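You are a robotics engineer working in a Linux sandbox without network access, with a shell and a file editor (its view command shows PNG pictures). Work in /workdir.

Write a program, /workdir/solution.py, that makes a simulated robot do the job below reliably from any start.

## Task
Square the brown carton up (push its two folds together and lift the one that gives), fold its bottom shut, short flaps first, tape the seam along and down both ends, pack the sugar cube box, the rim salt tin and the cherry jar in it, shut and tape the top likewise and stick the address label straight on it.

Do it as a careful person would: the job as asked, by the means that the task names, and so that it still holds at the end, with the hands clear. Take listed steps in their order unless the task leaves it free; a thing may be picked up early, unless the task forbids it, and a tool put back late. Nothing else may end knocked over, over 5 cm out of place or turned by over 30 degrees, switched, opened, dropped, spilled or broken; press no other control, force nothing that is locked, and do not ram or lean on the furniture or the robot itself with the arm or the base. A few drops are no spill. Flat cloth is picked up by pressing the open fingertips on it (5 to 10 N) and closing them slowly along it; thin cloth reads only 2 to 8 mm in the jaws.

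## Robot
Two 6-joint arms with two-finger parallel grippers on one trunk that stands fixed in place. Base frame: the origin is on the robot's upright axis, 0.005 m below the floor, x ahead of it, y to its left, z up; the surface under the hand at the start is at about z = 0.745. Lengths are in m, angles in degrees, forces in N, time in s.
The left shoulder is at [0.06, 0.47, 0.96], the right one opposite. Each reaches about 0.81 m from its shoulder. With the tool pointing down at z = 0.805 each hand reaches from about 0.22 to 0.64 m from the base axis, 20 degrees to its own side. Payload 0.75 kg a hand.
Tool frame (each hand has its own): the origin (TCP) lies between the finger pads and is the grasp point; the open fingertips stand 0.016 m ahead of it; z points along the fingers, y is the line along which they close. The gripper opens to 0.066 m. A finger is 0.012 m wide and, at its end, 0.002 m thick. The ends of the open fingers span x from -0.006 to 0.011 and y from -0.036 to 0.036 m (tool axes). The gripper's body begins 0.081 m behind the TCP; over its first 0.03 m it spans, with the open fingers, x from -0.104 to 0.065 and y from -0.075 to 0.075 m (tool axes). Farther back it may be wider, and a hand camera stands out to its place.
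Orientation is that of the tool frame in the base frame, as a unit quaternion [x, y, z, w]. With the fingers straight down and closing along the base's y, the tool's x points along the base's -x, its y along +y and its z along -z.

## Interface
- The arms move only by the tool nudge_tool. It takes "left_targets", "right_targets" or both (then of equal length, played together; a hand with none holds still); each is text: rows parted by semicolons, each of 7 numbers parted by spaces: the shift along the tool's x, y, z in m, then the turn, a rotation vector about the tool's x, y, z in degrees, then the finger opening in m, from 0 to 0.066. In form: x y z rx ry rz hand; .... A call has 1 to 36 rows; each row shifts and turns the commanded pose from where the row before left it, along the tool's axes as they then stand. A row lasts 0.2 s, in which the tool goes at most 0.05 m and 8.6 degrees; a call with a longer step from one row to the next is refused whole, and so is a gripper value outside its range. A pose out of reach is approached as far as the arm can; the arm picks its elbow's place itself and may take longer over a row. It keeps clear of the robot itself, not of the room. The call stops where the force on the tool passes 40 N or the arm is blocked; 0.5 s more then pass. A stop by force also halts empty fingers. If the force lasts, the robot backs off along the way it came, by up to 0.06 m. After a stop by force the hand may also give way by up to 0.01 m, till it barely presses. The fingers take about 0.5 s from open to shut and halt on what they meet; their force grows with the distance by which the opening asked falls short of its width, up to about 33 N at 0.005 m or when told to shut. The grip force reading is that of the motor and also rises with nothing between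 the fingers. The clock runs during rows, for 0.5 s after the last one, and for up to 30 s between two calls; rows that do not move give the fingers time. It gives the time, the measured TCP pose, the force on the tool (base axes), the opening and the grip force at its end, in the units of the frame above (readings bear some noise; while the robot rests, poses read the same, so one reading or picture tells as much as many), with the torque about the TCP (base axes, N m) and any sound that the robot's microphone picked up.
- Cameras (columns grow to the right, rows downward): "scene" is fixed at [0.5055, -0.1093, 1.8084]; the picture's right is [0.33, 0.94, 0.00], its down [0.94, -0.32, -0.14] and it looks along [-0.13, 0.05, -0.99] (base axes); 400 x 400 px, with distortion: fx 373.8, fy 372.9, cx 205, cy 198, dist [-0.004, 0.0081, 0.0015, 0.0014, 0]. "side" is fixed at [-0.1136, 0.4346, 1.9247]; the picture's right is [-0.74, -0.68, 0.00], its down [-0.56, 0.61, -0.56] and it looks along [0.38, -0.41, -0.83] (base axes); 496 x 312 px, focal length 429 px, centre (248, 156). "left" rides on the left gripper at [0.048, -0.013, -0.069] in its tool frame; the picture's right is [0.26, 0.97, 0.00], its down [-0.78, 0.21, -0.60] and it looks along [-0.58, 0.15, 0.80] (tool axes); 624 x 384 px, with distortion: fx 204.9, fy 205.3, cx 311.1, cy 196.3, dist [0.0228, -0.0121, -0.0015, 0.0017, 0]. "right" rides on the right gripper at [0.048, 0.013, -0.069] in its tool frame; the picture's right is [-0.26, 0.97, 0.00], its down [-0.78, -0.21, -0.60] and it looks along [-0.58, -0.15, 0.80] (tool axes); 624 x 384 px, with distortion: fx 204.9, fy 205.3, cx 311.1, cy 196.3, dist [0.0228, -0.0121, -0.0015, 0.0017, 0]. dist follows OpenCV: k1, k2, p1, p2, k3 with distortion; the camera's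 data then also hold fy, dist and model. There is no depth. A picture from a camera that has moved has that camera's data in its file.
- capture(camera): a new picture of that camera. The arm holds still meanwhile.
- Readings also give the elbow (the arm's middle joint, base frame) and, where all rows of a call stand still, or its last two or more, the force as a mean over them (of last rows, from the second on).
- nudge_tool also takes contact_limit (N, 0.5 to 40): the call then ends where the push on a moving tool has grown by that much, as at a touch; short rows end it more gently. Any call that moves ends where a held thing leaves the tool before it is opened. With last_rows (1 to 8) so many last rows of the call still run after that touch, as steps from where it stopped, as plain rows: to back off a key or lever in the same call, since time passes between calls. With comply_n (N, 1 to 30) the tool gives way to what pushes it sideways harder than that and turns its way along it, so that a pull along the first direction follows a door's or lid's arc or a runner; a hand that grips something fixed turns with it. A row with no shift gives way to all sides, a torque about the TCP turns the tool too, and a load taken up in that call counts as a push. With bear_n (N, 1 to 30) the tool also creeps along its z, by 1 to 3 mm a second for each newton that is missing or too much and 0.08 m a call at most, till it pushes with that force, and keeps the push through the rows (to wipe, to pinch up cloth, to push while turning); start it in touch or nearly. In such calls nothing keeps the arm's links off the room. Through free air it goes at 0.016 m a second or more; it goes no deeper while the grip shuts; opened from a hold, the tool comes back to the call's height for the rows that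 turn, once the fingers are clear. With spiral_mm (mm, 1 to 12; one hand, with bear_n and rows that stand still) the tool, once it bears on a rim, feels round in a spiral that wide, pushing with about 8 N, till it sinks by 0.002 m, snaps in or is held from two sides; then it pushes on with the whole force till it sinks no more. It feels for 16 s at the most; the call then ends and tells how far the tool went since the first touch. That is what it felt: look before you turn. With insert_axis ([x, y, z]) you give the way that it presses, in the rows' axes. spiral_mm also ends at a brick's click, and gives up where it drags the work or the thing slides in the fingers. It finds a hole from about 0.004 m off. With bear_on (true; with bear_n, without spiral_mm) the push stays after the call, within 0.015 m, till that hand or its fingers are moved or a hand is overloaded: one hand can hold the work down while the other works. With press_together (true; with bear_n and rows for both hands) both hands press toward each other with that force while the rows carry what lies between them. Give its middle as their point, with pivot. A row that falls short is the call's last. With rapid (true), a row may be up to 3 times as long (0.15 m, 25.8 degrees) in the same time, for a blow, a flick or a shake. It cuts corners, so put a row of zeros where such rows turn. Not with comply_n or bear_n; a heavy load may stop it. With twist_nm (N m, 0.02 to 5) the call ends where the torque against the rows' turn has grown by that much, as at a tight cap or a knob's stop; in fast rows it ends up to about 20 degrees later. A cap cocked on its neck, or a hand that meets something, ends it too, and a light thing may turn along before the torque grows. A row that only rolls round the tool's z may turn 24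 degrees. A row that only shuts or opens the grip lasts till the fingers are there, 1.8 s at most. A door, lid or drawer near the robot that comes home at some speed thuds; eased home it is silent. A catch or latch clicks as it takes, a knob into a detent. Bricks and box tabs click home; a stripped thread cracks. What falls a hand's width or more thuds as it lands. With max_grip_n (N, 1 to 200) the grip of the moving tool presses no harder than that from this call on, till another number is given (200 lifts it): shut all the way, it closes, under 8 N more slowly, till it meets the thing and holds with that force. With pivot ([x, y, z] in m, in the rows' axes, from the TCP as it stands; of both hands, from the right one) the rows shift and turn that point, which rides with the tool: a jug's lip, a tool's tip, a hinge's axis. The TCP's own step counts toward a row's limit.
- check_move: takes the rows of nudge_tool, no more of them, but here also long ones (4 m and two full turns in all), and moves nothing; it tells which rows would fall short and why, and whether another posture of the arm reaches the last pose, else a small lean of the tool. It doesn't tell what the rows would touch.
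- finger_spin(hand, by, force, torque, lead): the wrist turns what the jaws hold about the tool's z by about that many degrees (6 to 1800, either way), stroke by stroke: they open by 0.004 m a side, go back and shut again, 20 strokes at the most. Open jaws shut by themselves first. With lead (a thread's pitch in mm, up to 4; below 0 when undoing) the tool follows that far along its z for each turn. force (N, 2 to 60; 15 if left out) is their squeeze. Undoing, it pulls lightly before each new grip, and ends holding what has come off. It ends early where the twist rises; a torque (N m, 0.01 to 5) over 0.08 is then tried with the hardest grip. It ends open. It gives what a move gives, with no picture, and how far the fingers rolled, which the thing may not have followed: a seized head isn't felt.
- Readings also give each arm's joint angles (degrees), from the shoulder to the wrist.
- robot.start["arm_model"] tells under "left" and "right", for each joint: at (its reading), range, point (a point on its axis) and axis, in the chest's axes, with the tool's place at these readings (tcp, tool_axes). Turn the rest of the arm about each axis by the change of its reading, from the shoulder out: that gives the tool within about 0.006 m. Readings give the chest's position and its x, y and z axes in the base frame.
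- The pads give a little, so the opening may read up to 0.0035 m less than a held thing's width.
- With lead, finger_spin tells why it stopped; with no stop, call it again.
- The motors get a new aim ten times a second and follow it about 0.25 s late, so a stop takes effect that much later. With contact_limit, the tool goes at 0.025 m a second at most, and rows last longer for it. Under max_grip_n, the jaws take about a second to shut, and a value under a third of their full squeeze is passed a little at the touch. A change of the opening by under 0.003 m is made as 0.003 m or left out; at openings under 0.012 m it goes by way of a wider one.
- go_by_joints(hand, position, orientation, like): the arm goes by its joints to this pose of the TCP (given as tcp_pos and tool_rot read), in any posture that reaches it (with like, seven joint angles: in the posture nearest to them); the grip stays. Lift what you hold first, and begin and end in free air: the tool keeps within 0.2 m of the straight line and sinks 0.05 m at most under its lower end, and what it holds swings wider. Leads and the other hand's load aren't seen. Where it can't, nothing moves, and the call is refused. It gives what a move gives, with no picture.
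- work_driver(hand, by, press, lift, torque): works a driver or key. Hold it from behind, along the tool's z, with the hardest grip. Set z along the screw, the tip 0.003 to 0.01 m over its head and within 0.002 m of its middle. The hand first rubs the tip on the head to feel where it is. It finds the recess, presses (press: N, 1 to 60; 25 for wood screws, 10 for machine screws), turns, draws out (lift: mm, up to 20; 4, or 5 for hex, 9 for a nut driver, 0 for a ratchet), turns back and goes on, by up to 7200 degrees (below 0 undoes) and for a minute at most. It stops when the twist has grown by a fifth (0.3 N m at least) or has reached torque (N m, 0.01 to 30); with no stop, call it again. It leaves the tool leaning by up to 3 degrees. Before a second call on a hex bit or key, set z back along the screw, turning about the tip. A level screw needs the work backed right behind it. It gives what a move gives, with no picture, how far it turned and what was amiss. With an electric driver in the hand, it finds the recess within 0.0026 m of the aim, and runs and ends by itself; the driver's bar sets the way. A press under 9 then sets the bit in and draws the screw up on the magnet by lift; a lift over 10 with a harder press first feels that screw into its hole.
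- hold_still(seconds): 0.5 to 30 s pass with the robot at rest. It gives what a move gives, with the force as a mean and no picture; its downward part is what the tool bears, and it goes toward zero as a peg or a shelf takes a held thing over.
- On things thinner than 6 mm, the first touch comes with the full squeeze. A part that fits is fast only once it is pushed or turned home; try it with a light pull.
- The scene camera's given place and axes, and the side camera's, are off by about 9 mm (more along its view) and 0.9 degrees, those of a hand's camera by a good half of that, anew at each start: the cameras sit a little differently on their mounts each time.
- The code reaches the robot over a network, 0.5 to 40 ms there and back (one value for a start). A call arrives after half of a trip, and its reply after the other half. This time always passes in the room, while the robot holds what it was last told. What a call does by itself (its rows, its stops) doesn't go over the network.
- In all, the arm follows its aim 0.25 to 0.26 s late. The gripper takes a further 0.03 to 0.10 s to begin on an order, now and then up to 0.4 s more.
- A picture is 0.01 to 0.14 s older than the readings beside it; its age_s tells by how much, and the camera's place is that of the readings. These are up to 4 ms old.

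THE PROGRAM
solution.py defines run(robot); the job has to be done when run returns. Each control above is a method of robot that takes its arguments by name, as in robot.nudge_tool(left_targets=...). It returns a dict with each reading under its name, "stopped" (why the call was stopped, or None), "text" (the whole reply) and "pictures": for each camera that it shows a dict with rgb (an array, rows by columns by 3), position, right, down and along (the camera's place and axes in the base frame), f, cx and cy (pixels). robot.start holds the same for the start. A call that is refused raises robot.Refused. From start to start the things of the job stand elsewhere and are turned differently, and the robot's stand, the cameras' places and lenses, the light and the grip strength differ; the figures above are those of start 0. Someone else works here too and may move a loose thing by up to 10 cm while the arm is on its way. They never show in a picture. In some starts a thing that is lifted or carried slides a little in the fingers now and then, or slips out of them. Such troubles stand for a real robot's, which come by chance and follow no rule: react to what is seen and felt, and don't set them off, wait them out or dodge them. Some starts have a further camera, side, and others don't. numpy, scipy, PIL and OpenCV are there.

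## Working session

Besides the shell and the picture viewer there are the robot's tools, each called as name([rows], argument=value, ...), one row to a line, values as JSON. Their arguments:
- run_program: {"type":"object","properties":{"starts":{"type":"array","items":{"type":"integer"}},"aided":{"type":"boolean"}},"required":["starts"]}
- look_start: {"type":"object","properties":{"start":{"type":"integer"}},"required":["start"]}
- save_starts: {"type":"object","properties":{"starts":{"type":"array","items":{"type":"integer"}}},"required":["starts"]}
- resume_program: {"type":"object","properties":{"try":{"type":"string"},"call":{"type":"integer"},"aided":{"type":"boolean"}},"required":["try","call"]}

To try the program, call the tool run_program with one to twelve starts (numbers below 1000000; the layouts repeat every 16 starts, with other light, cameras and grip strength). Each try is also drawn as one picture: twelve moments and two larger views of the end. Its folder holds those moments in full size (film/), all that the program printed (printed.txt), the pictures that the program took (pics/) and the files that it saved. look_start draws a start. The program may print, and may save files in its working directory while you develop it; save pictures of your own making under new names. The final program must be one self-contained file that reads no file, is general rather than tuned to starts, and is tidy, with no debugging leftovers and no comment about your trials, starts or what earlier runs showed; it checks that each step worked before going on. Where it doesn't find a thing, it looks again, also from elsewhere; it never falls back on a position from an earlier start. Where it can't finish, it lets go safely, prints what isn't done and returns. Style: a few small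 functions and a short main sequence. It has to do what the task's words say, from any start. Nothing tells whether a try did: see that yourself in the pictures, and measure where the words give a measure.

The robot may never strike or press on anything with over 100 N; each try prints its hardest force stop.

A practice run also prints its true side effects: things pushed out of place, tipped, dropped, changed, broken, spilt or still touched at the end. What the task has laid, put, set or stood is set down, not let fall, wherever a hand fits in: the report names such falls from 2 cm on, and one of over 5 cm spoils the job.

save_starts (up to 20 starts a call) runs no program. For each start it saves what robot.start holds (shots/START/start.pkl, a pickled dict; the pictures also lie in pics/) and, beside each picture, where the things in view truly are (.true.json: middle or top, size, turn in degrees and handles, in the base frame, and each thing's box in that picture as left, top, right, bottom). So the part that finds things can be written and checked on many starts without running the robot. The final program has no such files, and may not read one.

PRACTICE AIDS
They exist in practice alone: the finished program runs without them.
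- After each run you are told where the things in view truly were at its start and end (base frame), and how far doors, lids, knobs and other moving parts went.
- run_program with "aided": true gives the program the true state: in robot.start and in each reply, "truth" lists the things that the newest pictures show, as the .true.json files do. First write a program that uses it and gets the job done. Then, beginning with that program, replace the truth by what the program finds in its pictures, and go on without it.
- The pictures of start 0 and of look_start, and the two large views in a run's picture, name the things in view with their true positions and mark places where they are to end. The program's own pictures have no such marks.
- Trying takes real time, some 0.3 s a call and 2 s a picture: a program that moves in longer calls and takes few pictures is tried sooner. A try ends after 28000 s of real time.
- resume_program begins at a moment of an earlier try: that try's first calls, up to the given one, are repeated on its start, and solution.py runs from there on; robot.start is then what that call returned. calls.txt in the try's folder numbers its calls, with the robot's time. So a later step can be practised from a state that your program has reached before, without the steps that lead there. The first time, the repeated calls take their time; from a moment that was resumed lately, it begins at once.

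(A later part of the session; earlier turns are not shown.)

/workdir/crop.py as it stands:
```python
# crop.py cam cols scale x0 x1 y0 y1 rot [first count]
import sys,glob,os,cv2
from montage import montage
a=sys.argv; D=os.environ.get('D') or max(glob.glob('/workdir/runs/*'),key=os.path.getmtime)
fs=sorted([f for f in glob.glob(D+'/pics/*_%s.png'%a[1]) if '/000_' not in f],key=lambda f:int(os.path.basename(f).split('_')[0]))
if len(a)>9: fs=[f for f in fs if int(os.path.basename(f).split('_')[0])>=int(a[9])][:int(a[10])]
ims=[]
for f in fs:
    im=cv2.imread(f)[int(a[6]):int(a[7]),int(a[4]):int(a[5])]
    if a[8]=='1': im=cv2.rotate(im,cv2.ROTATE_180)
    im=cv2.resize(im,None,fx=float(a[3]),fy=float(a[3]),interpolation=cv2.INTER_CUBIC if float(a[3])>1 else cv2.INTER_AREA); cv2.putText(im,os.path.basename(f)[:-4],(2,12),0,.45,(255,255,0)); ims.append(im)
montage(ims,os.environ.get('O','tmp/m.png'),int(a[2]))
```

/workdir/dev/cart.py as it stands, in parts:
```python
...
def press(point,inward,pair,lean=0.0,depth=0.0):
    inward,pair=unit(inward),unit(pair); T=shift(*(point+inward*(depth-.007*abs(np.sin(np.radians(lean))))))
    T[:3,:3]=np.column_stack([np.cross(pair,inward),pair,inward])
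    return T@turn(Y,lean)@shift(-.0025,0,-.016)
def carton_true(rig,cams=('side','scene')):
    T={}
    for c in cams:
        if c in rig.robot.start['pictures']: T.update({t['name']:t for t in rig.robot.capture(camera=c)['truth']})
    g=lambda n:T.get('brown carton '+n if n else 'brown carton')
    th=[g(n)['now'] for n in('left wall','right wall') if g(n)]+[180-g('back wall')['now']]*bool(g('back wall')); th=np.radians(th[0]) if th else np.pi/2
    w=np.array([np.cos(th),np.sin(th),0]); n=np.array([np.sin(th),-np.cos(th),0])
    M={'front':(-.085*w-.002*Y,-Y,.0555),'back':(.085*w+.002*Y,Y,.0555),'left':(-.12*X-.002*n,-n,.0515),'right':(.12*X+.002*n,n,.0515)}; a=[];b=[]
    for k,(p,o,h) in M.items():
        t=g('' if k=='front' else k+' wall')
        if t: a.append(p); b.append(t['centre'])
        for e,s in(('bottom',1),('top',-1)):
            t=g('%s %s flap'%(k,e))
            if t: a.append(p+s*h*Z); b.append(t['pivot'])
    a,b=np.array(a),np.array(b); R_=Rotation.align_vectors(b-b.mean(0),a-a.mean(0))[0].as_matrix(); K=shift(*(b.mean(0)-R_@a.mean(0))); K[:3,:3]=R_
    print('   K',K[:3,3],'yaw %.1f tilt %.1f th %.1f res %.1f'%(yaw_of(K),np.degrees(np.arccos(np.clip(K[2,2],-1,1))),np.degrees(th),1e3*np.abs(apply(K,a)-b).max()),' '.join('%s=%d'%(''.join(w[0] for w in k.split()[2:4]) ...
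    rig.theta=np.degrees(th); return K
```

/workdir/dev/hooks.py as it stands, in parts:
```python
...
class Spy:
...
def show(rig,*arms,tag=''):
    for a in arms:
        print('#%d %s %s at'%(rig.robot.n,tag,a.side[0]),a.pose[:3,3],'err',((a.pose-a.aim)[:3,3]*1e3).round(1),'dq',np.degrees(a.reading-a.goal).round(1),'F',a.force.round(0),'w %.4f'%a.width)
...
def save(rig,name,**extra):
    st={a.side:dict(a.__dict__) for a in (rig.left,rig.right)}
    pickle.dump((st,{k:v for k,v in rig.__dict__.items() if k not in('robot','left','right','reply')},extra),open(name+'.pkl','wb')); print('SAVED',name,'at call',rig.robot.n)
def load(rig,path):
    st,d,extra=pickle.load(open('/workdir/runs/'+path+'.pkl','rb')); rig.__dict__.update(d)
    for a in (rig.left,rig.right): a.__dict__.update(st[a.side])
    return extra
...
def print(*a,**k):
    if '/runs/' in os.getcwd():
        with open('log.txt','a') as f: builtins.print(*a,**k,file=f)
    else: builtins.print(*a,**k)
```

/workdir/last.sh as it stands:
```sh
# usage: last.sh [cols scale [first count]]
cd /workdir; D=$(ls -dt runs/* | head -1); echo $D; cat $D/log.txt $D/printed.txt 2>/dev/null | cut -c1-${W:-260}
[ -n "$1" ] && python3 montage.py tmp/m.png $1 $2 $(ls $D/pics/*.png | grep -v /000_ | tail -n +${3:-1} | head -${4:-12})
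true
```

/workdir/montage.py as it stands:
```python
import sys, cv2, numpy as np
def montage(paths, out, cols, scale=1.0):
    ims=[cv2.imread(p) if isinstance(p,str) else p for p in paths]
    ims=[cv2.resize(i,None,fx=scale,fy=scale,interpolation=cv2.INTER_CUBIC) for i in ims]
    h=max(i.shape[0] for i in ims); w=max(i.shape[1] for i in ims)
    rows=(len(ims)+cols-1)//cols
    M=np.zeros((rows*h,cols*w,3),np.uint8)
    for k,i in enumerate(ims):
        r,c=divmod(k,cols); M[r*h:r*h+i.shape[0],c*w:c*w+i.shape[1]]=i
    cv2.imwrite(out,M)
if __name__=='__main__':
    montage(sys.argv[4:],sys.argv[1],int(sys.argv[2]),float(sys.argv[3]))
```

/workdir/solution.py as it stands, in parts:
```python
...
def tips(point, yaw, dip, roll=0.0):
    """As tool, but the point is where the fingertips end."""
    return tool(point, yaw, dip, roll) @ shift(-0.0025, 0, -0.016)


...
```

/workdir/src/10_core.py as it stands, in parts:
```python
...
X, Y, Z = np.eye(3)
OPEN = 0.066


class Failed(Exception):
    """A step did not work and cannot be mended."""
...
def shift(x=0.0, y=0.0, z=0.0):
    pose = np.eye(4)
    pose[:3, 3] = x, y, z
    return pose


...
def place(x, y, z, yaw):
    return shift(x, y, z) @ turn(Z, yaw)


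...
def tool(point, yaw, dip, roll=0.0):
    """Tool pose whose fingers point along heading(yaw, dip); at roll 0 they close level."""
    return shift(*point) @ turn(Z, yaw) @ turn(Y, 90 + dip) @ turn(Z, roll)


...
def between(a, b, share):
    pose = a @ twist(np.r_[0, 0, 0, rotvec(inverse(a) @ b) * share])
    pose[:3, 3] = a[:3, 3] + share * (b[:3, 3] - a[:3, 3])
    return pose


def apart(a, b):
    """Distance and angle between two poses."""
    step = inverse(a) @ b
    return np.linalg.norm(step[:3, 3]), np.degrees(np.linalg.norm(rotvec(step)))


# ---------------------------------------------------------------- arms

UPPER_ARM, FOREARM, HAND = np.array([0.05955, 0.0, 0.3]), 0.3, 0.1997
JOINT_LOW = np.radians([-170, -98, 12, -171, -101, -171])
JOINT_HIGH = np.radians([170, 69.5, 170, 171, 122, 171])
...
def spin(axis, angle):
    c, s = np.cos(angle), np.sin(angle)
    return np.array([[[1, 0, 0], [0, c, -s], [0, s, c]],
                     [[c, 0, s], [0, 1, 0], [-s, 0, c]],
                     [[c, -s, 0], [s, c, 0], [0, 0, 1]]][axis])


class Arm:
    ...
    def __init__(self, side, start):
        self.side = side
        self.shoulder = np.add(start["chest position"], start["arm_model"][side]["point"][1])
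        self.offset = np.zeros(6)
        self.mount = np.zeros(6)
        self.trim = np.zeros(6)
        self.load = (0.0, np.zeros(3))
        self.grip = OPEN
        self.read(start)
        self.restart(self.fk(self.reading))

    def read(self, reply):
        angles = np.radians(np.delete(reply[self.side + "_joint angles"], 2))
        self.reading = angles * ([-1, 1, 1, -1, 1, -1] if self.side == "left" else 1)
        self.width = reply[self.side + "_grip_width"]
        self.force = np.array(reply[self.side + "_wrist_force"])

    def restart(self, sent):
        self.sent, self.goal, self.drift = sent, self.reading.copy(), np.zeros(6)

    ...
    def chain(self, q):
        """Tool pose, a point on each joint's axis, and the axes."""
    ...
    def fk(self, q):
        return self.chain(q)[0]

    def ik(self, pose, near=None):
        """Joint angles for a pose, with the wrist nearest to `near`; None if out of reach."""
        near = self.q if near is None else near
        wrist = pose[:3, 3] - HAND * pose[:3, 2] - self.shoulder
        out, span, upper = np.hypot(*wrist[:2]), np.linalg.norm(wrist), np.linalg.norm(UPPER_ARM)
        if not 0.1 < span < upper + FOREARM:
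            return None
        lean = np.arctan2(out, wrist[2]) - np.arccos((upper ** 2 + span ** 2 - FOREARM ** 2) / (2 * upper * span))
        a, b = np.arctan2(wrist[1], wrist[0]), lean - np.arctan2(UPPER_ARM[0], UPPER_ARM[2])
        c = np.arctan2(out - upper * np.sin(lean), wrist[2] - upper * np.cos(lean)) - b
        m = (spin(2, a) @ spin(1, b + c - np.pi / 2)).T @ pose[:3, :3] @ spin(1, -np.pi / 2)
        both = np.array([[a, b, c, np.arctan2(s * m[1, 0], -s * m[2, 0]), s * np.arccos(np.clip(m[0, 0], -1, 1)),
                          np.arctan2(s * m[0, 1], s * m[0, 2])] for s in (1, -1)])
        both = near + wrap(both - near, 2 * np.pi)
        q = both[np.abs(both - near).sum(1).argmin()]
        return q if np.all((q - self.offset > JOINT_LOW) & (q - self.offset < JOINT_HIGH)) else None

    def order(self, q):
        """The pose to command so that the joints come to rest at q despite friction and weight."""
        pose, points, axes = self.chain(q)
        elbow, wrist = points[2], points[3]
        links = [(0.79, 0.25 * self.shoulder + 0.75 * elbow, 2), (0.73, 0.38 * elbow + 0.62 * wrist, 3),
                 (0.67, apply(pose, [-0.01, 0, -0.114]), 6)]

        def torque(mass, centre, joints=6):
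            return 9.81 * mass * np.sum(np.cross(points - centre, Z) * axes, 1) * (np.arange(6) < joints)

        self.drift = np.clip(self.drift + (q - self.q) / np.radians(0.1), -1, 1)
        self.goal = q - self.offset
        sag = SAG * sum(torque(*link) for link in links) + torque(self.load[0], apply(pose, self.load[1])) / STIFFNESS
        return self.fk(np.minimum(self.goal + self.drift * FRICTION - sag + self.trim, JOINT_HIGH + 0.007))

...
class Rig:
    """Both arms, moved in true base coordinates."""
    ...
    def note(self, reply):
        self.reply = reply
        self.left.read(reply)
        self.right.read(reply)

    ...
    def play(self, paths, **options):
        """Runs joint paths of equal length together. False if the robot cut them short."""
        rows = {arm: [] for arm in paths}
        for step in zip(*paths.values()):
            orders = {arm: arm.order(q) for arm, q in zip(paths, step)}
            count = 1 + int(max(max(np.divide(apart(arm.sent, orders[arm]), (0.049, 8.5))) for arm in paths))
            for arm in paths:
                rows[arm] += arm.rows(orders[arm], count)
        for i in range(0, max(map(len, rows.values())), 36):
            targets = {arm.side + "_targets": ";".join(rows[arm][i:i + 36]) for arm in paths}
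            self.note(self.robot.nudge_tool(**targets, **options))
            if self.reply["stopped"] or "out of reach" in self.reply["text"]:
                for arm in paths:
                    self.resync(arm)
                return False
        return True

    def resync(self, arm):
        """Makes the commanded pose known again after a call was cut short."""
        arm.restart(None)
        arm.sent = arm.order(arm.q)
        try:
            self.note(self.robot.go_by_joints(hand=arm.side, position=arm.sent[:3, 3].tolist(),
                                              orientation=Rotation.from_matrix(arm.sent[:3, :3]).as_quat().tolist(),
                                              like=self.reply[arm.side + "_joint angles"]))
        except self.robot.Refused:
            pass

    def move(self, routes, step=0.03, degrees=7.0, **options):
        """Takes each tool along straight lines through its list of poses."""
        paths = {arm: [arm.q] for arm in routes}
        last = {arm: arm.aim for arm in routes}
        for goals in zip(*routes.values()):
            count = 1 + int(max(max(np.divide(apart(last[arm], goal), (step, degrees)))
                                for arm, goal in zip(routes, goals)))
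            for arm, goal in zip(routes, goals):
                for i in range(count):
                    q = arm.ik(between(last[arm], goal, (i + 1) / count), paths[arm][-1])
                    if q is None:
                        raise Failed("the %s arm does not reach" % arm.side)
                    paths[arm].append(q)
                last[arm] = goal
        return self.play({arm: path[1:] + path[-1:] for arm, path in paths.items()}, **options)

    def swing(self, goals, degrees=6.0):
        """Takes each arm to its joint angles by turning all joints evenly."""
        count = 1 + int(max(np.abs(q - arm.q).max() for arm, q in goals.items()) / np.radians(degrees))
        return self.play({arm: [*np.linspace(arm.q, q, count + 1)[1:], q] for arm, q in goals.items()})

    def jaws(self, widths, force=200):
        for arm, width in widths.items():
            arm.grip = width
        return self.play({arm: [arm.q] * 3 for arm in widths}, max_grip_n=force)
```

```bash
cd /workdir && python3 - <<'E'
p='src/10_core.py'; s=open(p).read()
old=s[s.index('    def ik(self, pose, near=None):'):s.index('    def order(self, q):')]
new='''    def postures(self, pose):
        """The joint angles that give a pose, with the wrist bent either way."""
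        wrist = pose[:3, 3] - HAND * pose[:3, 2] - self.shoulder
        out, span, upper = np.hypot(*wrist[:2]), np.linalg.norm(wrist), np.linalg.norm(UPPER_ARM)
        if not 0.1 < span < upper + FOREARM:
            return []
        lean = np.arctan2(out, wrist[2]) - np.arccos((upper ** 2 + span ** 2 - FOREARM ** 2) / (2 * upper * span))
        a, b = np.arctan2(wrist[1], wrist[0]), lean - np.arctan2(UPPER_ARM[0], UPPER_ARM[2])
        c = np.arctan2(out - upper * np.sin(lean), wrist[2] - upper * np.cos(lean)) - b
        m = (spin(2, a) @ spin(1, b + c - np.pi / 2)).T @ pose[:3, :3] @ spin(1, -np.pi / 2)
        both = np.array([[a, b, c, np.arctan2(s * m[1, 0], -s * m[2, 0]), s * np.arccos(np.clip(m[0, 0], -1, 1)),
                          np.arctan2(s * m[0, 1], s * m[0, 2])] for s in (1, -1)])
        return [q for q in both if np.all((q - self.offset > JOINT_LOW) & (q - self.offset < JOINT_HIGH))]

    def ik(self, pose, near=None):
        """The posture for a pose that continues from `near`; None if there is none."""
        near = self.q if near is None else near
        return next((q for q in self.postures(pose) if abs(q[3] - near[3]) < np.pi / 2 and abs(q[5] - near[5]) < 2), None)

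    def follows(self, q, route):
        """Whether the arm can go along the whole route from posture q."""
        for pose in divide([self.fk(q)], [route], 0.03, 7)[0]:
            q = self.ik(pose, q)
            if q is None:
                return False
        return True

    def entry(self, route):
        """The nearest posture from which the whole route can be followed; None if there is none."""
        near = sorted(self.postures(route[0]), key=lambda q: np.abs(q - self.q).sum())
        return next((q for q in near if self.follows(q, route)), None)

    def raised(self, pose):
        """The pose shifted up to where the hand can swing clear of all things on the table."""
        wrist = pose[:3, 3] - HAND * pose[:3, 2] - self.shoulder
        out = np.hypot(*wrist[:2])
        return shift(*(wrist[:2] * (np.clip(out, 0.2, 0.48) / out - 1)), max(0.33 - wrist[2], 0)) @ pose

'''
s=s.replace(old,new)
s=s.replace('''# ---------------------------------------------------------------- arms
''','''def divide(starts, routes, step, degrees):
    """Cuts routes of equal length into the same number of short straight steps."""
    fine = [[] for _ in routes]
    for goals in zip(*routes):
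        count = 1 + int(max(max(np.divide(apart(a, b), (step, degrees))) for a, b in zip(starts, goals)))
        for poses, a, b in zip(fine, starts, goals):
            poses += [between(a, b, (i + 1) / count) for i in range(count)]
        starts = goals
    return fine


# ---------------------------------------------------------------- arms
''')
old=s[s.index('        last = {arm: arm.aim for arm in routes}'):s.index('        return self.play({arm: path[1:]')]
s=s.replace(old,'''        for arm, poses in zip(routes, divide([arm.aim for arm in routes], list(routes.values()), step, degrees)):
            for pose in poses:
                paths[arm].append(arm.ik(pose, paths[arm][-1]))
                if paths[arm][-1] is None:
                    raise Failed("the %s arm does not reach" % arm.side)
''')
s=s.replace('''    def jaws(self''','''    def rise(self, *arms):
        """Lifts the hands clear of the table, each as far as its wrist can keep its bearing."""
        paths = {arm: [arm.q] for arm in arms}
        for arm, poses in zip(arms, divide([a.aim for a in arms], [[a.raised(a.aim)] for a in arms], 0.03, 7)):
            for pose in poses:
                q = arm.ik(pose, paths[arm][-1])
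                paths[arm].append(paths[arm][-1] if q is None else q)
        self.play(paths)

    def enter(self, routes):
        """Brings each hand from above to the first pose of its route, in a posture that suits all of it."""
        goals = {arm: arm.entry([arm.raised(route[0]), *route]) for arm, route in routes.items()}
        for arm, q in goals.items():
            if q is None:
                raise Failed("the %s arm does not reach" % arm.side)
        self.rise(*routes)
        self.swing(goals)
        self.move({arm: route[:1] for arm, route in routes.items()})

    def jaws(self''')
open(p,'w').write(s)
E
cat > dev/e13.py <<'E'
def run(robot):
    rig=Rig(Spy(robot)); L,R=rig.left,rig.right
    K=load(rig,'023_start4/lying')['K']; L.grip=R.grip=.06
    def where():
        show(rig,L,R); return carton_true(rig,('side',))
    hl=lambda K,lean,d:K@press(np.array([-.124,.02,0]),X,-Z,lean,d)
    hr=lambda K,lean,d:K@press(np.array([.124,.02,0]),-X,Z,lean,d)
    D=.005
    K1=shift(z=.11)@K; K2=place(.385,-.20,.742+.19,-90); K3=place(.385,-.20,.742+.17,-55); K4=shift(z=-.027)@K3
    Ks=divide([K],[[K1,K2,K3,K4]],.015,5.5)[0]
    rig.enter({L:[hl(K,8,-.03)]+[hl(k,8,D) for k in Ks],R:[hr(K,0,-.03)]+[hr(k,0,D) for k in Ks]})
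    rig.move({L:[hl(K,8,D)],R:[hr(K,0,D)]},step=.008); where()
    for ks in (Ks[:9],Ks[9:26],Ks[26:]):
        rig.move({L:[hl(k,8,D) for k in ks],R:[hr(k,0,D) for k in ks]}); where()
    for d in (-.005,-.04):
        rig.move({L:[hl(K4,8,d)],R:[hr(K4,0,d)]},step=.005); K=where()
    print(np.degrees([L.q,R.q])); rig.rise(L,R)
    save(rig,'up',K=K); S=np.linspace(0,1,10)[1:]
    g=lambda K,z:K@tool([0,-.087,z],0,90)
    K5=place(.385,-.2,K[2,3],-12)
    rig.enter({R:[g(K,.2),g(K5,.115)]}); rig.move({R:[g(K,.115)]}); rig.jaws({R:0}); where()
    rig.move({R:[g(between(K,K5,s),.115) for s in S]},step=.008); where()
    rig.jaws({R:.04}); rig.move({R:[g(K5,.2)]}); K=where(); save(rig,'placed',K=K)
E
cat src/*.py dev/hooks.py dev/cart.py dev/e13.py > solution.py
```

```text
(no output)
```

resume_program(try="023_start4", call=42, aided=true)

```text
start 4: the program ran to its end; ended at 101 s after 29 calls; force stops 0; side effects: none; picture: runs/027_start4/film.png
truly, at the start (base frame, m): brown carton middle [0.401, -0.137, 0.744], turned -88.0 degrees; sugar cube box middle [0.337, 0.19, 0.759], turned 132.0 degrees; brown carton inside top [0.352, -0.139, 0.831], turned -88.0 degrees; rim salt tin middle [0.296, 0.061, 0.759], turned 123.0 degrees; cherry jar middle [0.429, 0.044, 0.772], turned 159.0 degrees; address label middle [0.541, 0.134, 0.817], turned -113.0 degrees; brown carton left bottom flap middle [0.305, -0.105, 0.751], turned to 0.0 degrees (shut 90.0, open 0.0); brown carton front bottom flap middle [0.302, -0.14, 0.744], turned to 0.0 degrees (shut 90.0, open 0.0); brown carton left wall middle [0.4, -0.102, 0.751], turned to 2.0 degrees (shut 90.0, open 0.0); brown carton back bottom flap middle [0.307, -0.31, 0.754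], turned to 0.0 degrees (shut 90.0, open 0.0); brown carton back wall middle [0.406, -0.307, 0.754], turned to 178.0 degrees (shut 90.0, open 0.0); brown carton left top flap middle [0.495, -0.099, 0.751], turned to 0.0 degrees (shut 90.0, open 0.0); label feeder middle [0.565, 0.123, 0.78], turned -113.0 degrees; brown carton front top flap middle [0.5, -0.134, 0.744], turned to 0.0 degrees (shut 90.0, open 0.0); brown carton back top flap middle [0.505, -0.304, 0.754], turned to 0.0 degrees (shut 90.0, open 0.0)
truly, at the end (base frame, m): brown carton middle [0.285, -0.23, 0.884], turned -27.0 degrees; sugar cube box middle [0.337, 0.19, 0.759], turned 132.0 degrees; brown carton inside top [0.325, -0.153, 0.933], turned -27.0 degrees; rim salt tin middle [0.295, 0.063, 0.759], turned 124.0 degrees; cherry jar middle [0.436, 0.049, 0.772], turned 161.0 degrees; address label middle [0.541, 0.134, 0.817], turned -113.0 degrees; brown carton front bottom flap middle [0.285, -0.229, 0.983], turned to 0.7 degrees (shut 90.0, open 0.0); brown carton right bottom flap middle [0.443, -0.215, 0.979], turned to -1.4 degrees (shut 90.0, open 0.0); brown carton back bottom flap middle [0.384, -0.087, 0.983], turned to 0.1 degrees (shut 90.0, open 0.0); brown carton right wall middle [0.443, -0.215, 0.884], turned to 82.2 degrees (shut 90.0, open 0.0); brown carton left bottom flap middle [0.226, -0.102, 0.979], turned to 0.0 degrees (shut 90.0, open 0.0); brown carton back wall middle [0.384, -0.087, 0.884], turned to 97.8 degrees (shut 90.0, open 0.0); brown carton left wall middle [0.226, -0.102, 0.884], turned to 82.2 degrees (shut 90.0, open 0.0); brown carton right top flap middle [0.442, -0.215, 0.789], turned to -0.0 degrees (shut 90.0, open 0.0); brown carton front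 top flap middle [0.285, -0.229, 0.785], turned to 0.6 degrees (shut 90.0, open 0.0); brown carton back top flap middle [0.384, -0.088, 0.785], turned to 0.6 degrees (shut 90.0, open 0.0)
truly, parts that move: brown carton left bottom flap turns from 90 (shut) to 0 (open) degrees: 0 at the start, 0 to 0 on the way, 0 at the end; brown carton front bottom flap turns from 90 (shut) to 0 (open) degrees: 0 at the start, 0 to 2.7 on the way, 0.7 at the end; brown carton left wall turns from 90 (shut) to 0 (open) degrees: 2 at the start, 2 to 89.7 on the way, 82.2 at the end; brown carton back bottom flap turns from 90 (shut) to 0 (open) degrees: 0 at the start, 0 to 0.1 on the way, 0.1 at the end; brown carton back wall turns from 90 (shut) to 0 (open) degrees: 178 at the start, 90.4 to 178 on the way, 97.8 at the end; brown carton left top flap turns from 90 (shut) to 0 (open) degrees: 0 at the start, 0 to 0 on the way, -0 at the end; brown carton front top flap turns from 90 (shut) to 0 (open) degrees: 0 at the start, 0 to 0.6 on the way, 0.6 at the end; brown carton back top flap turns from 90 (shut) to 0 (open) degrees: 0 at the start, 0 to 0.6 on the way, 0.6 at the end
```

```bash
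cd /workdir && W=130 ./last.sh; python3 crop.py side 5 1 130 370 40 312 0
```

```text
runs/027_start4
#4  l at [ 0.369 -0.099  0.857] err [3.9 3.3 1.9] dq [ 0.5 -0.3  0.3  0.2 -0.2 -0.1] F [-11.  24.  10.] w 0.0603
#4  r at [ 0.368 -0.378  0.854] err [ 1.7 -5.   1.4] dq [-0.9 -0.4 -0.1 -0.3 -0.1 -0.1] F [ 10. -14. -13.] w 0.0599
   K [ 0.368 -0.235  0.831] yaw -90.2 tilt 90.0 th 86.5 res 0.8 BB=0 FB=0 LB=0 RB=0 BT=0 FT=0 LT=0 RT=0
#6  l at [ 0.373 -0.097  0.958] err [ 4.8  3.5 -7.2] dq [ 0.6  0.5  0.   0.8  0.1 -0.2] F [-8. 15. -1.] w 0.0599
#6  r at [ 0.372 -0.375  0.961] err [ 2.7 -4.7 -1.3] dq [-0.8  0.3 -0.2  0.1 -0.1  0.2] F [-9. -7.  4.] w 0.0599
   K [ 0.369 -0.233  0.933] yaw -90.2 tilt 82.4 th 85.0 res 0.5 BB=0 FB=0 LB=0 RB=0 BT=0 LT=0 RT=0
#8  l at [ 0.4   -0.059  0.924] err [ 2.2  3.8 -4.7] dq [ 0.4  0.2  0.4  0.1 -0.2  0.2] F [ 12.  -7. -10.] w 0.0603
#8  r at [ 0.421 -0.337  0.929] err [ 1.6 -4.2 -0.5] dq [-0.6  0.2 -0.3 -0.2  0.2 -0.1] F [-12.  -2.   6.] w 0.0603
   K [ 0.383 -0.196  0.915] yaw -86.5 tilt 20.9 th 87.1 res 0.5 BB=0 FB=0 LB=0 RB=0 BT=0 LT=0 RT=0
#10  l at [ 0.325 -0.076  0.886] err [-2.2 -0.9  0.6] dq [-0.1 -0.1  0.1  0.2  0.1 -0.4] F [-6. 14.  9.] w 0.0599
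#10  r at [ 0.484 -0.302  0.886] err [ 2.8 -4.7  0.9] dq [-0.6 -0.  -0.3  0.  -0.   0.2] F [-16.  -5.   6.] w 0.0603
   K [ 0.389 -0.199  0.885] yaw -55.5 tilt 0.9 th 89.7 res 0.6 BB=0 FB=0 LB=0 RB=0 BT=0 LT=0 RT=0
#12  l at [ 0.321 -0.066  0.883] err [-1.3  0.9 -2.1] dq [-0.   0.   0.3  0.2  0.  -0.3] F [  7. -11. -11.] w 0.0599
#12  r at [ 0.487 -0.305  0.886] err [0.  0.8 1.3] dq [ 0.1 -0.1 -0.2 -0.1  0.1  0.2] F [-21.   1.   5.] w 0.0599
   K [ 0.389 -0.198  0.884] yaw -55.9 tilt 0.1 th 89.4 res 0.6 BB=0 FB=0 LB=0 RB=0 BT=0 LT=0 RT=0
#14  l at [ 0.3   -0.038  0.885] err [-1.3  0.1  0. ] dq [-0.2 -0.1  0.2 -0.3 -0.   0.3] F [  7. -10. -10.] w 0.0599
#14  r at [ 0.506 -0.334  0.886] err [-0.2  0.5  1.2] dq [ 0.1 -0.2  0.2  0.1  0.  -0.2] F [-25.   2.   7.] w 0.0599
   K [ 0.389 -0.198  0.884] yaw -55.9 tilt 0.1 th 89.4 res 0.6 BB=0 FB=0 LB=0 RB=0 BT=0 LT=0 RT=0
[[-65.415  38.886 115.774  -2.671 -64.684 -88.857]
 [ -2.879  65.928  52.539  69.656 122.667 -34.487]]
  #16 nudge_tool None left hand out of reach, approached as far as the arm can: row 14 (row 14: the arm can't take that pose from 
SAVED up at call 18
#23  l at [ 0.299 -0.038  1.26 ] err [0.1 0.1 1.2] dq [ 0.   0.  -0.1  0.7 -0.1 -0.9] F [ 0. -2.  0.] w 0.0599
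#23  r at [ 0.318 -0.246  0.997] err [ 0.5  1.1 -2.1] dq [ 0.2  0.5 -0.1 -0.2 -0.   0.2] F [-0. -1.  5.] w 0.0026
   K [ 0.332 -0.116  0.884] yaw -54.4 tilt 0.0 th 86.1 res 0.7 BB=0 FB=0 LB=0 RB=-1 BT=0 FT=0 RT=0
#25  l at [ 0.299 -0.038  1.26 ] err [0.1 0.1 1.2] dq [ 0.   0.  -0.1  0.7 -0.1 -1. ] F [ 2. -1.  0.] w 0.0599
#25  r at [ 0.368 -0.284  0.999] err [ 1.   0.6 -0.4] dq [ 0.1  0.1 -0.1 -0.2 -0.2  1.5] F [-10.  -4.  -4.] w 0.0056
   K [ 0.329 -0.164  0.89 ] yaw -27.0 tilt 4.0 th 82.3 res 0.7 BB=0 FB=2 LB=0 RB=-1 BT=0 FT=0 RT=0
#28  l at [ 0.299 -0.038  1.26 ] err [0.1 0.1 1.2] dq [ 0.   0.  -0.1  0.8 -0.1 -1. ] F [ 1. -2.  0.] w 0.0599
#28  r at [ 0.367 -0.285  1.085] err [ 0.2 -0.2  1.4] dq [ 0.  -0.1 -0.2 -0.1  0.1 -0.1] F [-13.  -7.  -9.] w 0.0403
   K [ 0.334 -0.159  0.884] yaw -27.3 tilt 0.0 th 82.2 res 0.7 BB=0 FB=0 LB=0 RB=-1 BT=0 FT=0 RT=0
SAVED placed at call 29
```

View /workdir/tmp/m.png

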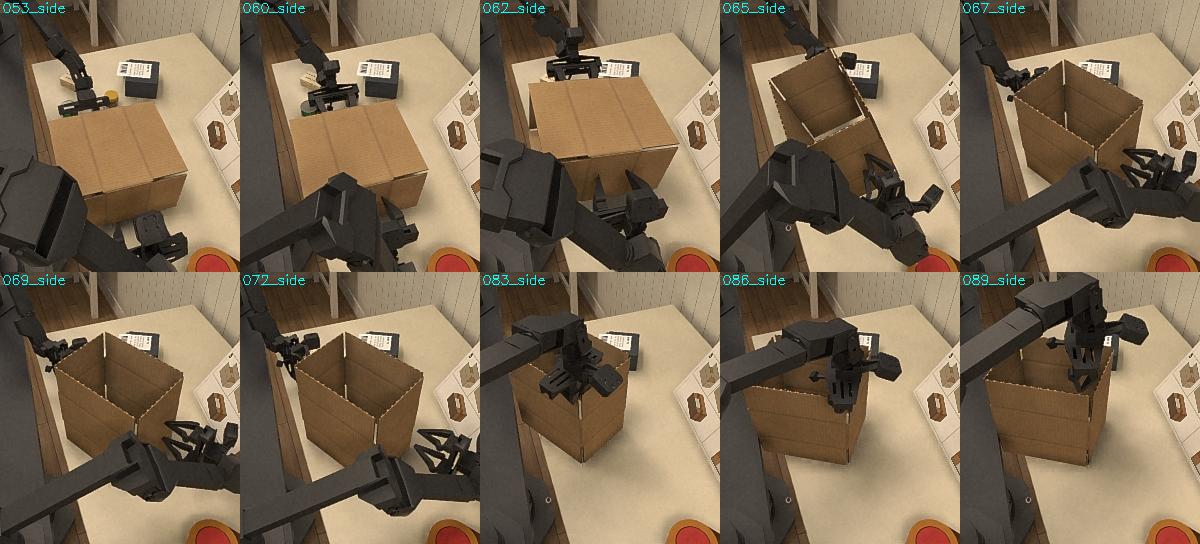

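```bash
cd /workdir && grep "#16" runs/027_start4/log.txt; python3 - <<'E'
import pickle
st=pickle.load(open('shots/4/start.pkl','rb')); print(st['arm_model']['left']['range'])
E
```

```text
  #16 nudge_tool None left hand out of reach, approached as far as the arm can: row 14 (row 14: the arm can't take that pose from this posture; short by 0.006 m and 0.0 degrees)
[[-175.0, 175.0], [-104.0, 70.0], [0.0, 0.0], [2.0, 178.0], [-175.0, 175.0], [-105.0, 126.0], [-175.0, 175.0]]
```

```bash
cd /workdir && python3 - <<'E'
p='src/10_core.py'; s=open(p).read()
old=s[s.index('    def raised(self, pose):'):s.index('    def order(self, q):')]
s=s.replace(old,'''    def climb(self, q, height):
        """Postures that take the hand from q straight up to a height, with the wrist held stiff."""
        path = [q]
        for _ in range(25):
            pose, points, axes = self.chain(path[-1])
            rise = min(height - min(pose[2, 3], points[3, 2]), 0.035)
            if rise < 0.005:
                break
            rates = np.cross(axes[:3], pose[:3, 3] - points[:3])
            change = np.linalg.solve(rates @ rates.T + 0.001 * np.eye(3), rates @ Z * rise)
            path.append(np.clip(path[-1] + np.r_[change, 0, 0, 0], JOINT_LOW + self.offset, JOINT_HIGH + self.offset))
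        return path

''')
old=s[s.index('    def rise(self, *arms):'):s.index('    def jaws(self')]
s=s.replace(old,'''    def rise(self, *arms, height=CLEAR):
        self.play({arm: arm.climb(arm.q, height) for arm in arms})

    def enter(self, routes, height=CLEAR):
        """Brings each hand from above to the first pose of its route, in a posture that suits all of it."""
        goals = {arm: arm.entry(route) for arm, route in routes.items()}
        for arm, q in goals.items():
            if q is None:
                raise Failed("the %s arm does not reach" % arm.side)
        self.rise(*routes, height=height)
        descents = {arm: arm.climb(q, height)[::-1] for arm, q in goals.items()}
        for arm, path in descents.items():
            if path[0][4] * arm.q[4] > 0.05 or not self.jump(arm, path[0]):
                self.swing({arm: path[0]})
        self.play(descents)

''')
old=s[s.index('    def resync(self, arm):'):s.index('    def move(self, routes')]
s=s.replace(old,'''    def jump(self, arm, q):
        """Lets the robot find its own way to a posture. False if it finds none."""
        before = arm.goal, arm.drift
        pose = arm.order(q)
        try:
            self.note(self.robot.go_by_joints(hand=arm.side, position=pose[:3, 3].tolist(),
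                                              orientation=Rotation.from_matrix(pose[:3, :3]).as_quat().tolist(),
                                              like=np.insert(np.degrees(arm.goal) * arm.signs, 2, 0).tolist()))
        except self.robot.Refused:
            arm.goal, arm.drift = before
            return False
        arm.sent = pose
        return True

    def resync(self, arm):
        """Makes the commanded pose known again after a call was cut short."""
        arm.restart()
        self.jump(arm, arm.q)

''')
s=s.replace('''        self.restart(self.fk(self.reading))
''','''        self.restart()
''').replace('''    def restart(self, sent):
        self.sent, self.goal, self.drift = sent, self.reading.copy(), np.zeros(6)''','''    def restart(self):
        self.sent, self.goal, self.drift = self.fk(self.reading), self.reading.copy(), np.zeros(6)''')
s=s.replace('''        angles = np.radians(np.delete(reply[self.side + "_joint angles"], 2))
        self.reading = angles * ([-1, 1, 1, -1, 1, -1] if self.side == "left" else 1)
''','''        self.reading = np.radians(np.delete(reply[self.side + "_joint angles"], 2)) * self.signs
''').replace('''        self.side = side
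''','''        self.side = side
        self.signs = np.array([-1, 1, 1, -1, 1, -1]) if side == "left" else np.ones(6)
''')
s=s.replace('OPEN = 0.066\n','OPEN = 0.066\nCLEAR = 1.16\n')
s=s.replace('''"""Runs joint paths of equal length together. False if the robot cut them short."""
        rows = {arm: [] for arm in paths}
        for step in zip(*paths.values()):
            orders = {arm: arm.order(q) for arm, q in zip(paths, step)}''','''"""Runs joint paths together. False if the robot cut them short."""
        rows = {arm: [] for arm in paths}
        for i in range(max(map(len, paths.values()))):
            orders = {arm: arm.order(path[min(i, len(path) - 1)]) for arm, path in paths.items()}''')
open(p,'w').write(s)
E
cat src/*.py dev/hooks.py dev/cart.py dev/e13.py > solution.py
```

```text
(no output)
```

resume_program(try="023_start4", call=42, aided=true)

```text
start 4: the program ran to its end; ended at 96 s after 29 calls; force stops 0; side effects: none; picture: runs/028_start4/film.png
truly, at the start (base frame, m): brown carton middle [0.401, -0.137, 0.744], turned -88.0 degrees; sugar cube box middle [0.337, 0.19, 0.759], turned 132.0 degrees; brown carton inside top [0.352, -0.139, 0.831], turned -88.0 degrees; rim salt tin middle [0.296, 0.061, 0.759], turned 123.0 degrees; cherry jar middle [0.429, 0.044, 0.772], turned 159.0 degrees; address label middle [0.541, 0.134, 0.817], turned -113.0 degrees; brown carton left bottom flap middle [0.305, -0.105, 0.751], turned to 0.0 degrees (shut 90.0, open 0.0); brown carton front bottom flap middle [0.302, -0.14, 0.744], turned to 0.0 degrees (shut 90.0, open 0.0); brown carton left wall middle [0.4, -0.102, 0.751], turned to 2.0 degrees (shut 90.0, open 0.0); brown carton back bottom flap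 middle [0.307, -0.31, 0.754], turned to 0.0 degrees (shut 90.0, open 0.0); brown carton back wall middle [0.406, -0.307, 0.754], turned to 178.0 degrees (shut 90.0, open 0.0); brown carton left top flap middle [0.495, -0.099, 0.751], turned to 0.0 degrees (shut 90.0, open 0.0); label feeder middle [0.565, 0.123, 0.78], turned -113.0 degrees; brown carton front top flap middle [0.5, -0.134, 0.744], turned to 0.0 degrees (shut 90.0, open 0.0); brown carton back top flap middle [0.505, -0.304, 0.754], turned to 0.0 degrees (shut 90.0, open 0.0)
truly, at the end (base frame, m): brown carton middle [0.369, -0.29, 0.884], turned -12.0 degrees; sugar cube box middle [0.337, 0.19, 0.759], turned 132.0 degrees; brown carton inside top [0.388, -0.205, 0.933], turned -12.0 degrees; rim salt tin middle [0.296, 0.061, 0.759], turned 123.0 degrees; cherry jar middle [0.436, 0.049, 0.772], turned 161.0 degrees; address label middle [0.541, 0.134, 0.817], turned -113.0 degrees; brown carton front bottom flap middle [0.369, -0.29, 0.983], turned to -0.6 degrees (shut 90.0, open 0.0); brown carton left bottom flap middle [0.283, -0.183, 0.979], turned to -0.0 degrees (shut 90.0, open 0.0); brown carton right bottom flap middle [0.521, -0.235, 0.979], turned to -0.0 degrees (shut 90.0, open 0.0); brown carton back bottom flap middle [0.434, -0.129, 0.983], turned to 0.1 degrees (shut 90.0, open 0.0); brown carton left wall middle [0.283, -0.183, 0.884], turned to 79.9 degrees (shut 90.0, open 0.0); brown carton right wall middle [0.521, -0.235, 0.884], turned to 79.9 degrees (shut 90.0, open 0.0); brown carton back wall middle [0.434, -0.129, 0.884], turned to 100.1 degrees (shut 90.0, open 0.0); brown carton front top flap middle [0.369, -0.289, 0.785], turned to 1.0 degrees (shut 90.0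, open 0.0); brown carton left top flap middle [0.283, -0.183, 0.789], turned to -0.0 degrees (shut 90.0, open 0.0); brown carton right top flap middle [0.521, -0.235, 0.789], turned to -0.0 degrees (shut 90.0, open 0.0)
truly, parts that move: brown carton left bottom flap turns from 90 (shut) to 0 (open) degrees: 0 at the start, 0 to 0 on the way, -0 at the end; brown carton front bottom flap turns from 90 (shut) to 0 (open) degrees: 0 at the start, -0.6 to 0.6 on the way, -0.6 at the end; brown carton left wall turns from 90 (shut) to 0 (open) degrees: 2 at the start, 2 to 91.4 on the way, 79.9 at the end; brown carton back bottom flap turns from 90 (shut) to 0 (open) degrees: 0 at the start, 0 to 0.1 on the way, 0.1 at the end; brown carton back wall turns from 90 (shut) to 0 (open) degrees: 178 at the start, 88.6 to 178 on the way, 100.1 at the end; brown carton left top flap turns from 90 (shut) to 0 (open) degrees: 0 at the start, 0 to 0 on the way, -0 at the end; brown carton front top flap turns from 90 (shut) to 0 (open) degrees: 0 at the start, 0 to 2.7 on the way, 1 at the end; brown carton back top flap turns from 90 (shut) to 0 (open) degrees: 0 at the start, 0 to 0.2 on the way, 0.2 at the end
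```

```bash
cd /workdir && W=130 ./last.sh | tail -n 16
```

```text
#16  l at [ 0.301 -0.038  0.884] err [-1.2 -0.1 -1. ] dq [-0.2  0.1  0.1 -0.3 -0.1  0.4] F [  6. -10. -10.] w 0.0599
#16  r at [ 0.507 -0.334  0.886] err [0.  0.7 1. ] dq [ 0.1 -0.2  0.2  0.1 -0.1 -0.2] F [-24.   3.   7.] w 0.0599
   K [ 0.391 -0.197  0.884] yaw -57.2 tilt 0.0 th 91.0 res 0.6 BB=0 FB=0 LB=0 RB=0 BT=0 LT=0 RT=0
[[-65.415  38.886 115.774  -2.671 -64.684 -88.857]
 [ -2.879  65.928  52.539  69.656 122.667 -34.487]]
SAVED up at call 18
#23  l at [ 0.293 -0.025  1.307] err [-2.7 -0.5  0.3] dq [-0.2 -0.   0.1  0.2 -0.2  0.1] F [-6. 14. -2.] w 0.0599
#23  r at [ 0.318 -0.243  0.995] err [ 0.3  1.2 -4.1] dq [ 0.3  0.6  0.1 -0.2 -0.3  0.5] F [1. 1. 5.] w 0.0026
   K [ 0.393 -0.198  0.884] yaw -57.1 tilt 0.0 th 89.7 res 0.7 BB=0 FB=0 LB=0 RB=0 FT=1 LT=0 RT=0
#25  l at [ 0.293 -0.025  1.307] err [-2.7 -0.5  0.3] dq [-0.2 -0.   0.1  0.2 -0.2  0.1] F [-6. 13. -3.] w 0.0599
#25  r at [ 0.369 -0.286  0.998] err [ 1.6 -0.9 -1.2] dq [-0.1  0.4 -0.3 -0.3  0.2  0.3] F [-13.  -7.  -6.] w 0.0026
   K [ 0.402 -0.207  0.885] yaw -12.3 tilt 0.7 th 80.0 res 0.6 BB=0 FB=0 LB=0 RB=0 FT=0 LT=0 RT=0
#28  l at [ 0.293 -0.025  1.307] err [-2.7 -0.5  0.3] dq [-0.2 -0.   0.1  0.2 -0.2  0.1] F [-6. 14. -2.] w 0.0599
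#28  r at [ 0.368 -0.286  1.086] err [ 1.3 -0.7  2.2] dq [-0.1  0.1 -0.6 -0.2  0.4 -0.3] F [-11.  -8.  -9.] w 0.0396
   K [ 0.402 -0.209  0.884] yaw -12.2 tilt 0.1 th 79.9 res 0.6 BB=0 FB=0 LB=0 RB=0 FT=1 LT=0 RT=0
SAVED placed at call 29
```

```bash
cd /workdir && cat >> dev/cart.py <<'E'
def flap_point(inward,angle,reach=.07,along=0.0,gap=.006):
    inward=np.asarray(inward,float); c,s=np.cos(np.radians(angle)),np.sin(np.radians(angle))
    hinge=-inward*[.122,.087,0]+Z*(.056 if inward[1] else .0515)+np.abs(np.cross(Z,inward))*along
    return hinge+reach*(s*inward+c*Z)+gap*(s*Z-c*inward)
E
cat > dev/e15.py <<'E'
def run(robot):
    rig=Rig(Spy(robot)); L,R=rig.left,rig.right
    K=load(rig,'028_start4/up')['K']
    def where():
        show(rig,L,R); return carton_true(rig)
    S=np.linspace(0,1,10)[1:]
    g=lambda K,z:K@tool([0,-.087,z],0,90)
    K5=place(.375,-.19,K[2,3],-22); K4=K5@shift(-.03)
    rig.enter({R:[g(K,.17),g(K5,.115)]}); rig.move({R:[g(K,.115)]}); rig.jaws({R:0,L:0})
    rig.move({R:[g(between(K,K4,s),.115) for s in S]+[g(K5,.115)]},step=.008)
    rig.jaws({R:.04}); rig.move({R:[g(K5,.2)]}); K=where(); rig.jaws({R:0})
    l=lambda a,**k:K@tips(flap_point(X,a,**k),-15,np.interp(a,[0,90],[30,45]))
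    r=lambda a,d=-X,**k:K@tips(flap_point(d,a,**k),0,90)
    A=range(0,91,10)
    rig.enter({L:[l(0,gap=.03),l(90)],R:[r(0,gap=.03),r(90)]})
    rig.move({L:[l(a) for a in A[:5]],R:[r(a) for a in A[:5]]},step=.008); where()
    rig.move({L:[l(a) for a in A[5:]],R:[r(a) for a in A[5:]]},step=.008); where()
    rig.move({R:[r(a,reach=.06) for a in (100,115,130)]},step=.008); where()
    rig.move({R:[shift(z=.16)@R.aim],L:[shift(z=.1)@L.aim]}); where(); rig.swing({L:L.ik(tool([.3,.05,1.1],-60,40))})
    rig.move({R:[shift(z=.07)@r(90,X,reach=.06)]})
    rig.move({R:[r(a,X,reach=.06) for a in (90,100,115,130)]},step=.008); where()
    rig.move({R:[shift(z=.18)@R.aim]}); K=where(); save(rig,'short',K=K)
    L.grip=.066; R.grip=.04
    l=lambda a,**k:K@tips(flap_point(-Y,a,.062,-.03,**k),-50,40)@shift(0,-.034,0)
    r=lambda a,**k:K@tips(flap_point(Y,a,.055,.0,**k),90,42)
    rig.enter({L:[l(0,gap=.08),l(90)],R:[r(0,gap=.03),r(90)]})
    for aa in (A[:4],A[4:7],A[7:]):
        rig.move({L:[l(a-10) for a in aa],R:[r(a) for a in aa]},step=.008); where()
    rig.move({L:[l(90,gap=0)]},step=.008); where()
    rig.move({R:[r(90,gap=.1)]},step=.008); K=where(); save(rig,'shut',K=K)
E
cat src/*.py dev/hooks.py dev/cart.py dev/e15.py > solution.py
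```

```text
(no output)
```

resume_program(try="028_start4", call=60, aided=true)

```text
start 4: the program crashed; ended at 98 s after 8 calls; force stops 0; side effects: none; picture: runs/029_start4/film.png
truly, at the start (base frame, m): brown carton middle [0.401, -0.137, 0.744], turned -88.0 degrees; sugar cube box middle [0.337, 0.19, 0.759], turned 132.0 degrees; brown carton inside top [0.352, -0.139, 0.831], turned -88.0 degrees; rim salt tin middle [0.296, 0.061, 0.759], turned 123.0 degrees; cherry jar middle [0.429, 0.044, 0.772], turned 159.0 degrees; address label middle [0.541, 0.134, 0.817], turned -113.0 degrees; brown carton left bottom flap middle [0.305, -0.105, 0.751], turned to 0.0 degrees (shut 90.0, open 0.0); brown carton front bottom flap middle [0.302, -0.14, 0.744], turned to 0.0 degrees (shut 90.0, open 0.0); brown carton left wall middle [0.4, -0.102, 0.751], turned to 2.0 degrees (shut 90.0, open 0.0); brown carton back bottom flap middle [0.307, -0.31, 0.754], turned to 0.0 degrees (shut 90.0, open 0.0); brown carton back wall middle [0.406, -0.307, 0.754], turned to 178.0 degrees (shut 90.0, open 0.0); brown carton left top flap middle [0.495, -0.099, 0.751], turned to 0.0 degrees (shut 90.0, open 0.0); label feeder middle [0.565, 0.123, 0.78], turned -113.0 degrees; brown carton front top flap middle [0.5, -0.134, 0.744], turned to 0.0 degrees (shut 90.0, open 0.0); brown carton back top flap middle [0.505, -0.304, 0.754], turned to 0.0 degrees (shut 90.0, open 0.0)
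truly, at the end (base frame, m): brown carton middle [0.345, -0.272, 0.884], turned -21.0 degrees; sugar cube box middle [0.337, 0.19, 0.759], turned 132.0 degrees; brown carton inside top [0.376, -0.191, 0.933], turned -21.0 degrees; rim salt tin middle [0.296, 0.061, 0.759], turned 123.0 degrees; cherry jar middle [0.436, 0.049, 0.772], turned 161.0 degrees; address label middle [0.541, 0.134, 0.817], turned -113.0 degrees; brown carton front bottom flap middle [0.345, -0.272, 0.983], turned to -0.1 degrees (shut 90.0, open 0.0); brown carton left bottom flap middle [0.266, -0.148, 0.979], turned to -0.0 degrees (shut 90.0, open 0.0); brown carton right bottom flap middle [0.493, -0.237, 0.979], turned to 0.0 degrees (shut 90.0, open 0.0); brown carton back bottom flap middle [0.415, -0.113, 0.983], turned to 0.1 degrees (shut 90.0, open 0.0); brown carton left wall middle [0.266, -0.148, 0.884], turned to 87.5 degrees (shut 90.0, open 0.0); brown carton right wall middle [0.493, -0.236, 0.884], turned to 87.5 degrees (shut 90.0, open 0.0); brown carton back wall middle [0.415, -0.113, 0.884], turned to 92.5 degrees (shut 90.0, open 0.0); brown carton front top flap middle [0.345, -0.272, 0.785], turned to 0.7 degrees (shut 90.0, open 0.0); brown carton left top flap middle [0.266, -0.148, 0.789], turned to -0.0 degrees (shut 90.0, open 0.0); brown carton right top flap middle [0.493, -0.237, 0.789], turned to -0.0 degrees (shut 90.0, open 0.0)
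truly, parts that move: brown carton left bottom flap turns from 90 (shut) to 0 (open) degrees: 0 at the start, 0 to 0 on the way, -0 at the end; brown carton front bottom flap turns from 90 (shut) to 0 (open) degrees: 0 at the start, -0.1 to 0.6 on the way, -0.1 at the end; brown carton left wall turns from 90 (shut) to 0 (open) degrees: 2 at the start, 2 to 90.3 on the way, 87.5 at the end; brown carton back bottom flap turns from 90 (shut) to 0 (open) degrees: 0 at the start, 0 to 0.1 on the way, 0.1 at the end; brown carton back wall turns from 90 (shut) to 0 (open) degrees: 178 at the start, 89.7 to 178 on the way, 92.5 at the end; brown carton left top flap turns from 90 (shut) to 0 (open) degrees: 0 at the start, 0 to 0 on the way, -0 at the end; brown carton front top flap turns from 90 (shut) to 0 (open) degrees: 0 at the start, 0 to 1.2 on the way, 0.7 at the end; brown carton back top flap turns from 90 (shut) to 0 (open) degrees: 0 at the start, 0 to 0.1 on the way, 0.1 at the end
Traceback (most recent call last):
  File "solution.py", line 470, in run
    rig.jaws({R:.04}); rig.move({R:[g(K5,.2)]}); K=where(); rig.jaws({R:0})
                                                   ~~~~~^^
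  File "solution.py", line 464, in where
    show(rig,L,R); return carton_true(rig)
                          ~~~~~~~~~~~^^^^^
  File "solution.py", line 444, in carton_true
    th=[g(n)['now'] for n in('left wall','right wall') if g(n)]+[180-g('back wall')['now']]*bool(g('back wall')); th=np.radians(th[0]) if th else np.pi/2
                                                                     ~~~~~~~~~~~~~~^^^^^^^
TypeError: 'NoneType' object is not subscriptable
```

```bash
cd /workdir && W=130 ./last.sh | sed 's/dq.*//' ; python3 crop.py side 6 1 130 370 40 312 0
```

```text
runs/029_start4
#8  l at [ 0.294 -0.025  1.309] err [-1.7 -0.3  1.5] 
#8  r at [ 0.343 -0.272  1.086] err [ 0.9 -1.5  2.2] 
Traceback (most recent call last):
  File "solution.py", line 470, in run
    rig.jaws({R:.04}); rig.move({R:[g(K5,.2)]}); K=where(); rig.jaws({R:0})
                                                   ~~~~~^^
  File "solution.py", line 464, in where
    show(rig,L,R); return carton_true(rig)
                          ~~~~~~~~~~~^^^^^
  File "solution.py", line 444, in carton_true
    th=[g(n)['now'] for n in('left wall','right wall') if g(n)]+[180-g('back wall')['now']]*bool(g('back wall')); th=np.radians(th
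                                                                     ~~~~~~~~~~~~~~^^^^^^^
TypeError: 'NoneType' object is not subscriptableTraceback (most recent call last):
  File "/workdir/crop.py", line 12, in <module>
    montage(ims,os.environ.get('O','tmp/m.png'),int(a[2]))
    ~~~~~~~^^^^^^^^^^^^^^^^^^^^^^^^^^^^^^^^^^^^^^^^^^^^^^^
  File "/workdir/montage.py", line 5, in montage
    h=max(i.shape[0] for i in ims); w=max(i.shape[1] for i in ims)
ValueError: max() iterable argument is empty
```

View /workdir/tmp/m.png

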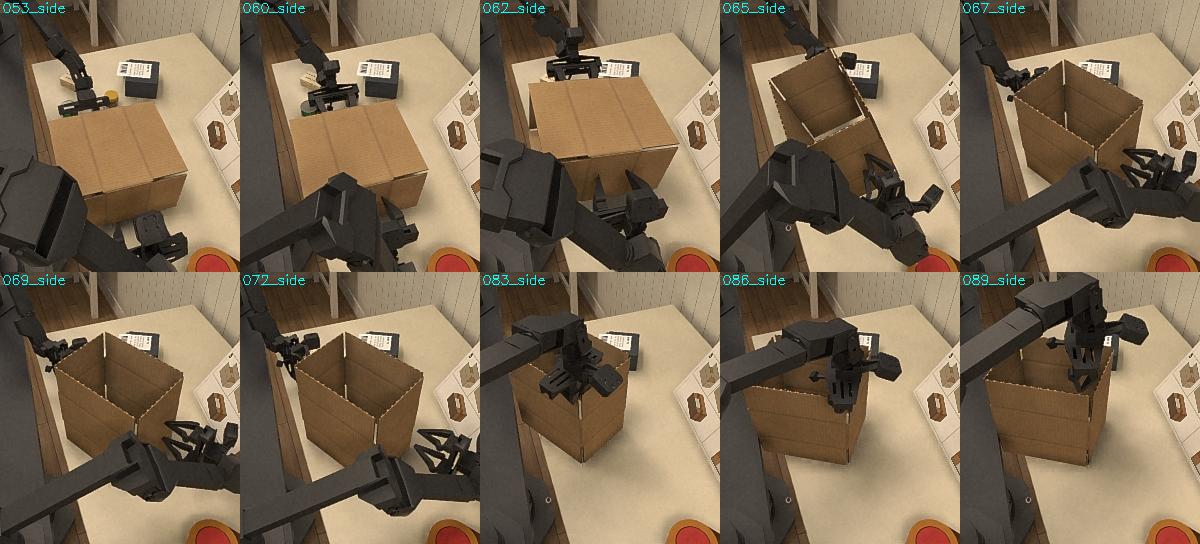

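```bash
cd /workdir && python3 - <<'E'
p='dev/cart.py'; s=open(p).read()
s=s.replace("""        if c in rig.robot.start['pictures']: T.update({t['name']:t for t in rig.robot.capture(camera=c)['truth']})""","""        try: T.update({t['name']:t for t in rig.robot.capture(camera=c)['truth']})
        except rig.robot.Refused: pass""")
open(p,'w').write(s)
E
cat src/*.py dev/hooks.py dev/cart.py dev/e15.py > solution.py; sed -i 's# $D/printed.txt##' last.sh
```

```text
(no output)
```

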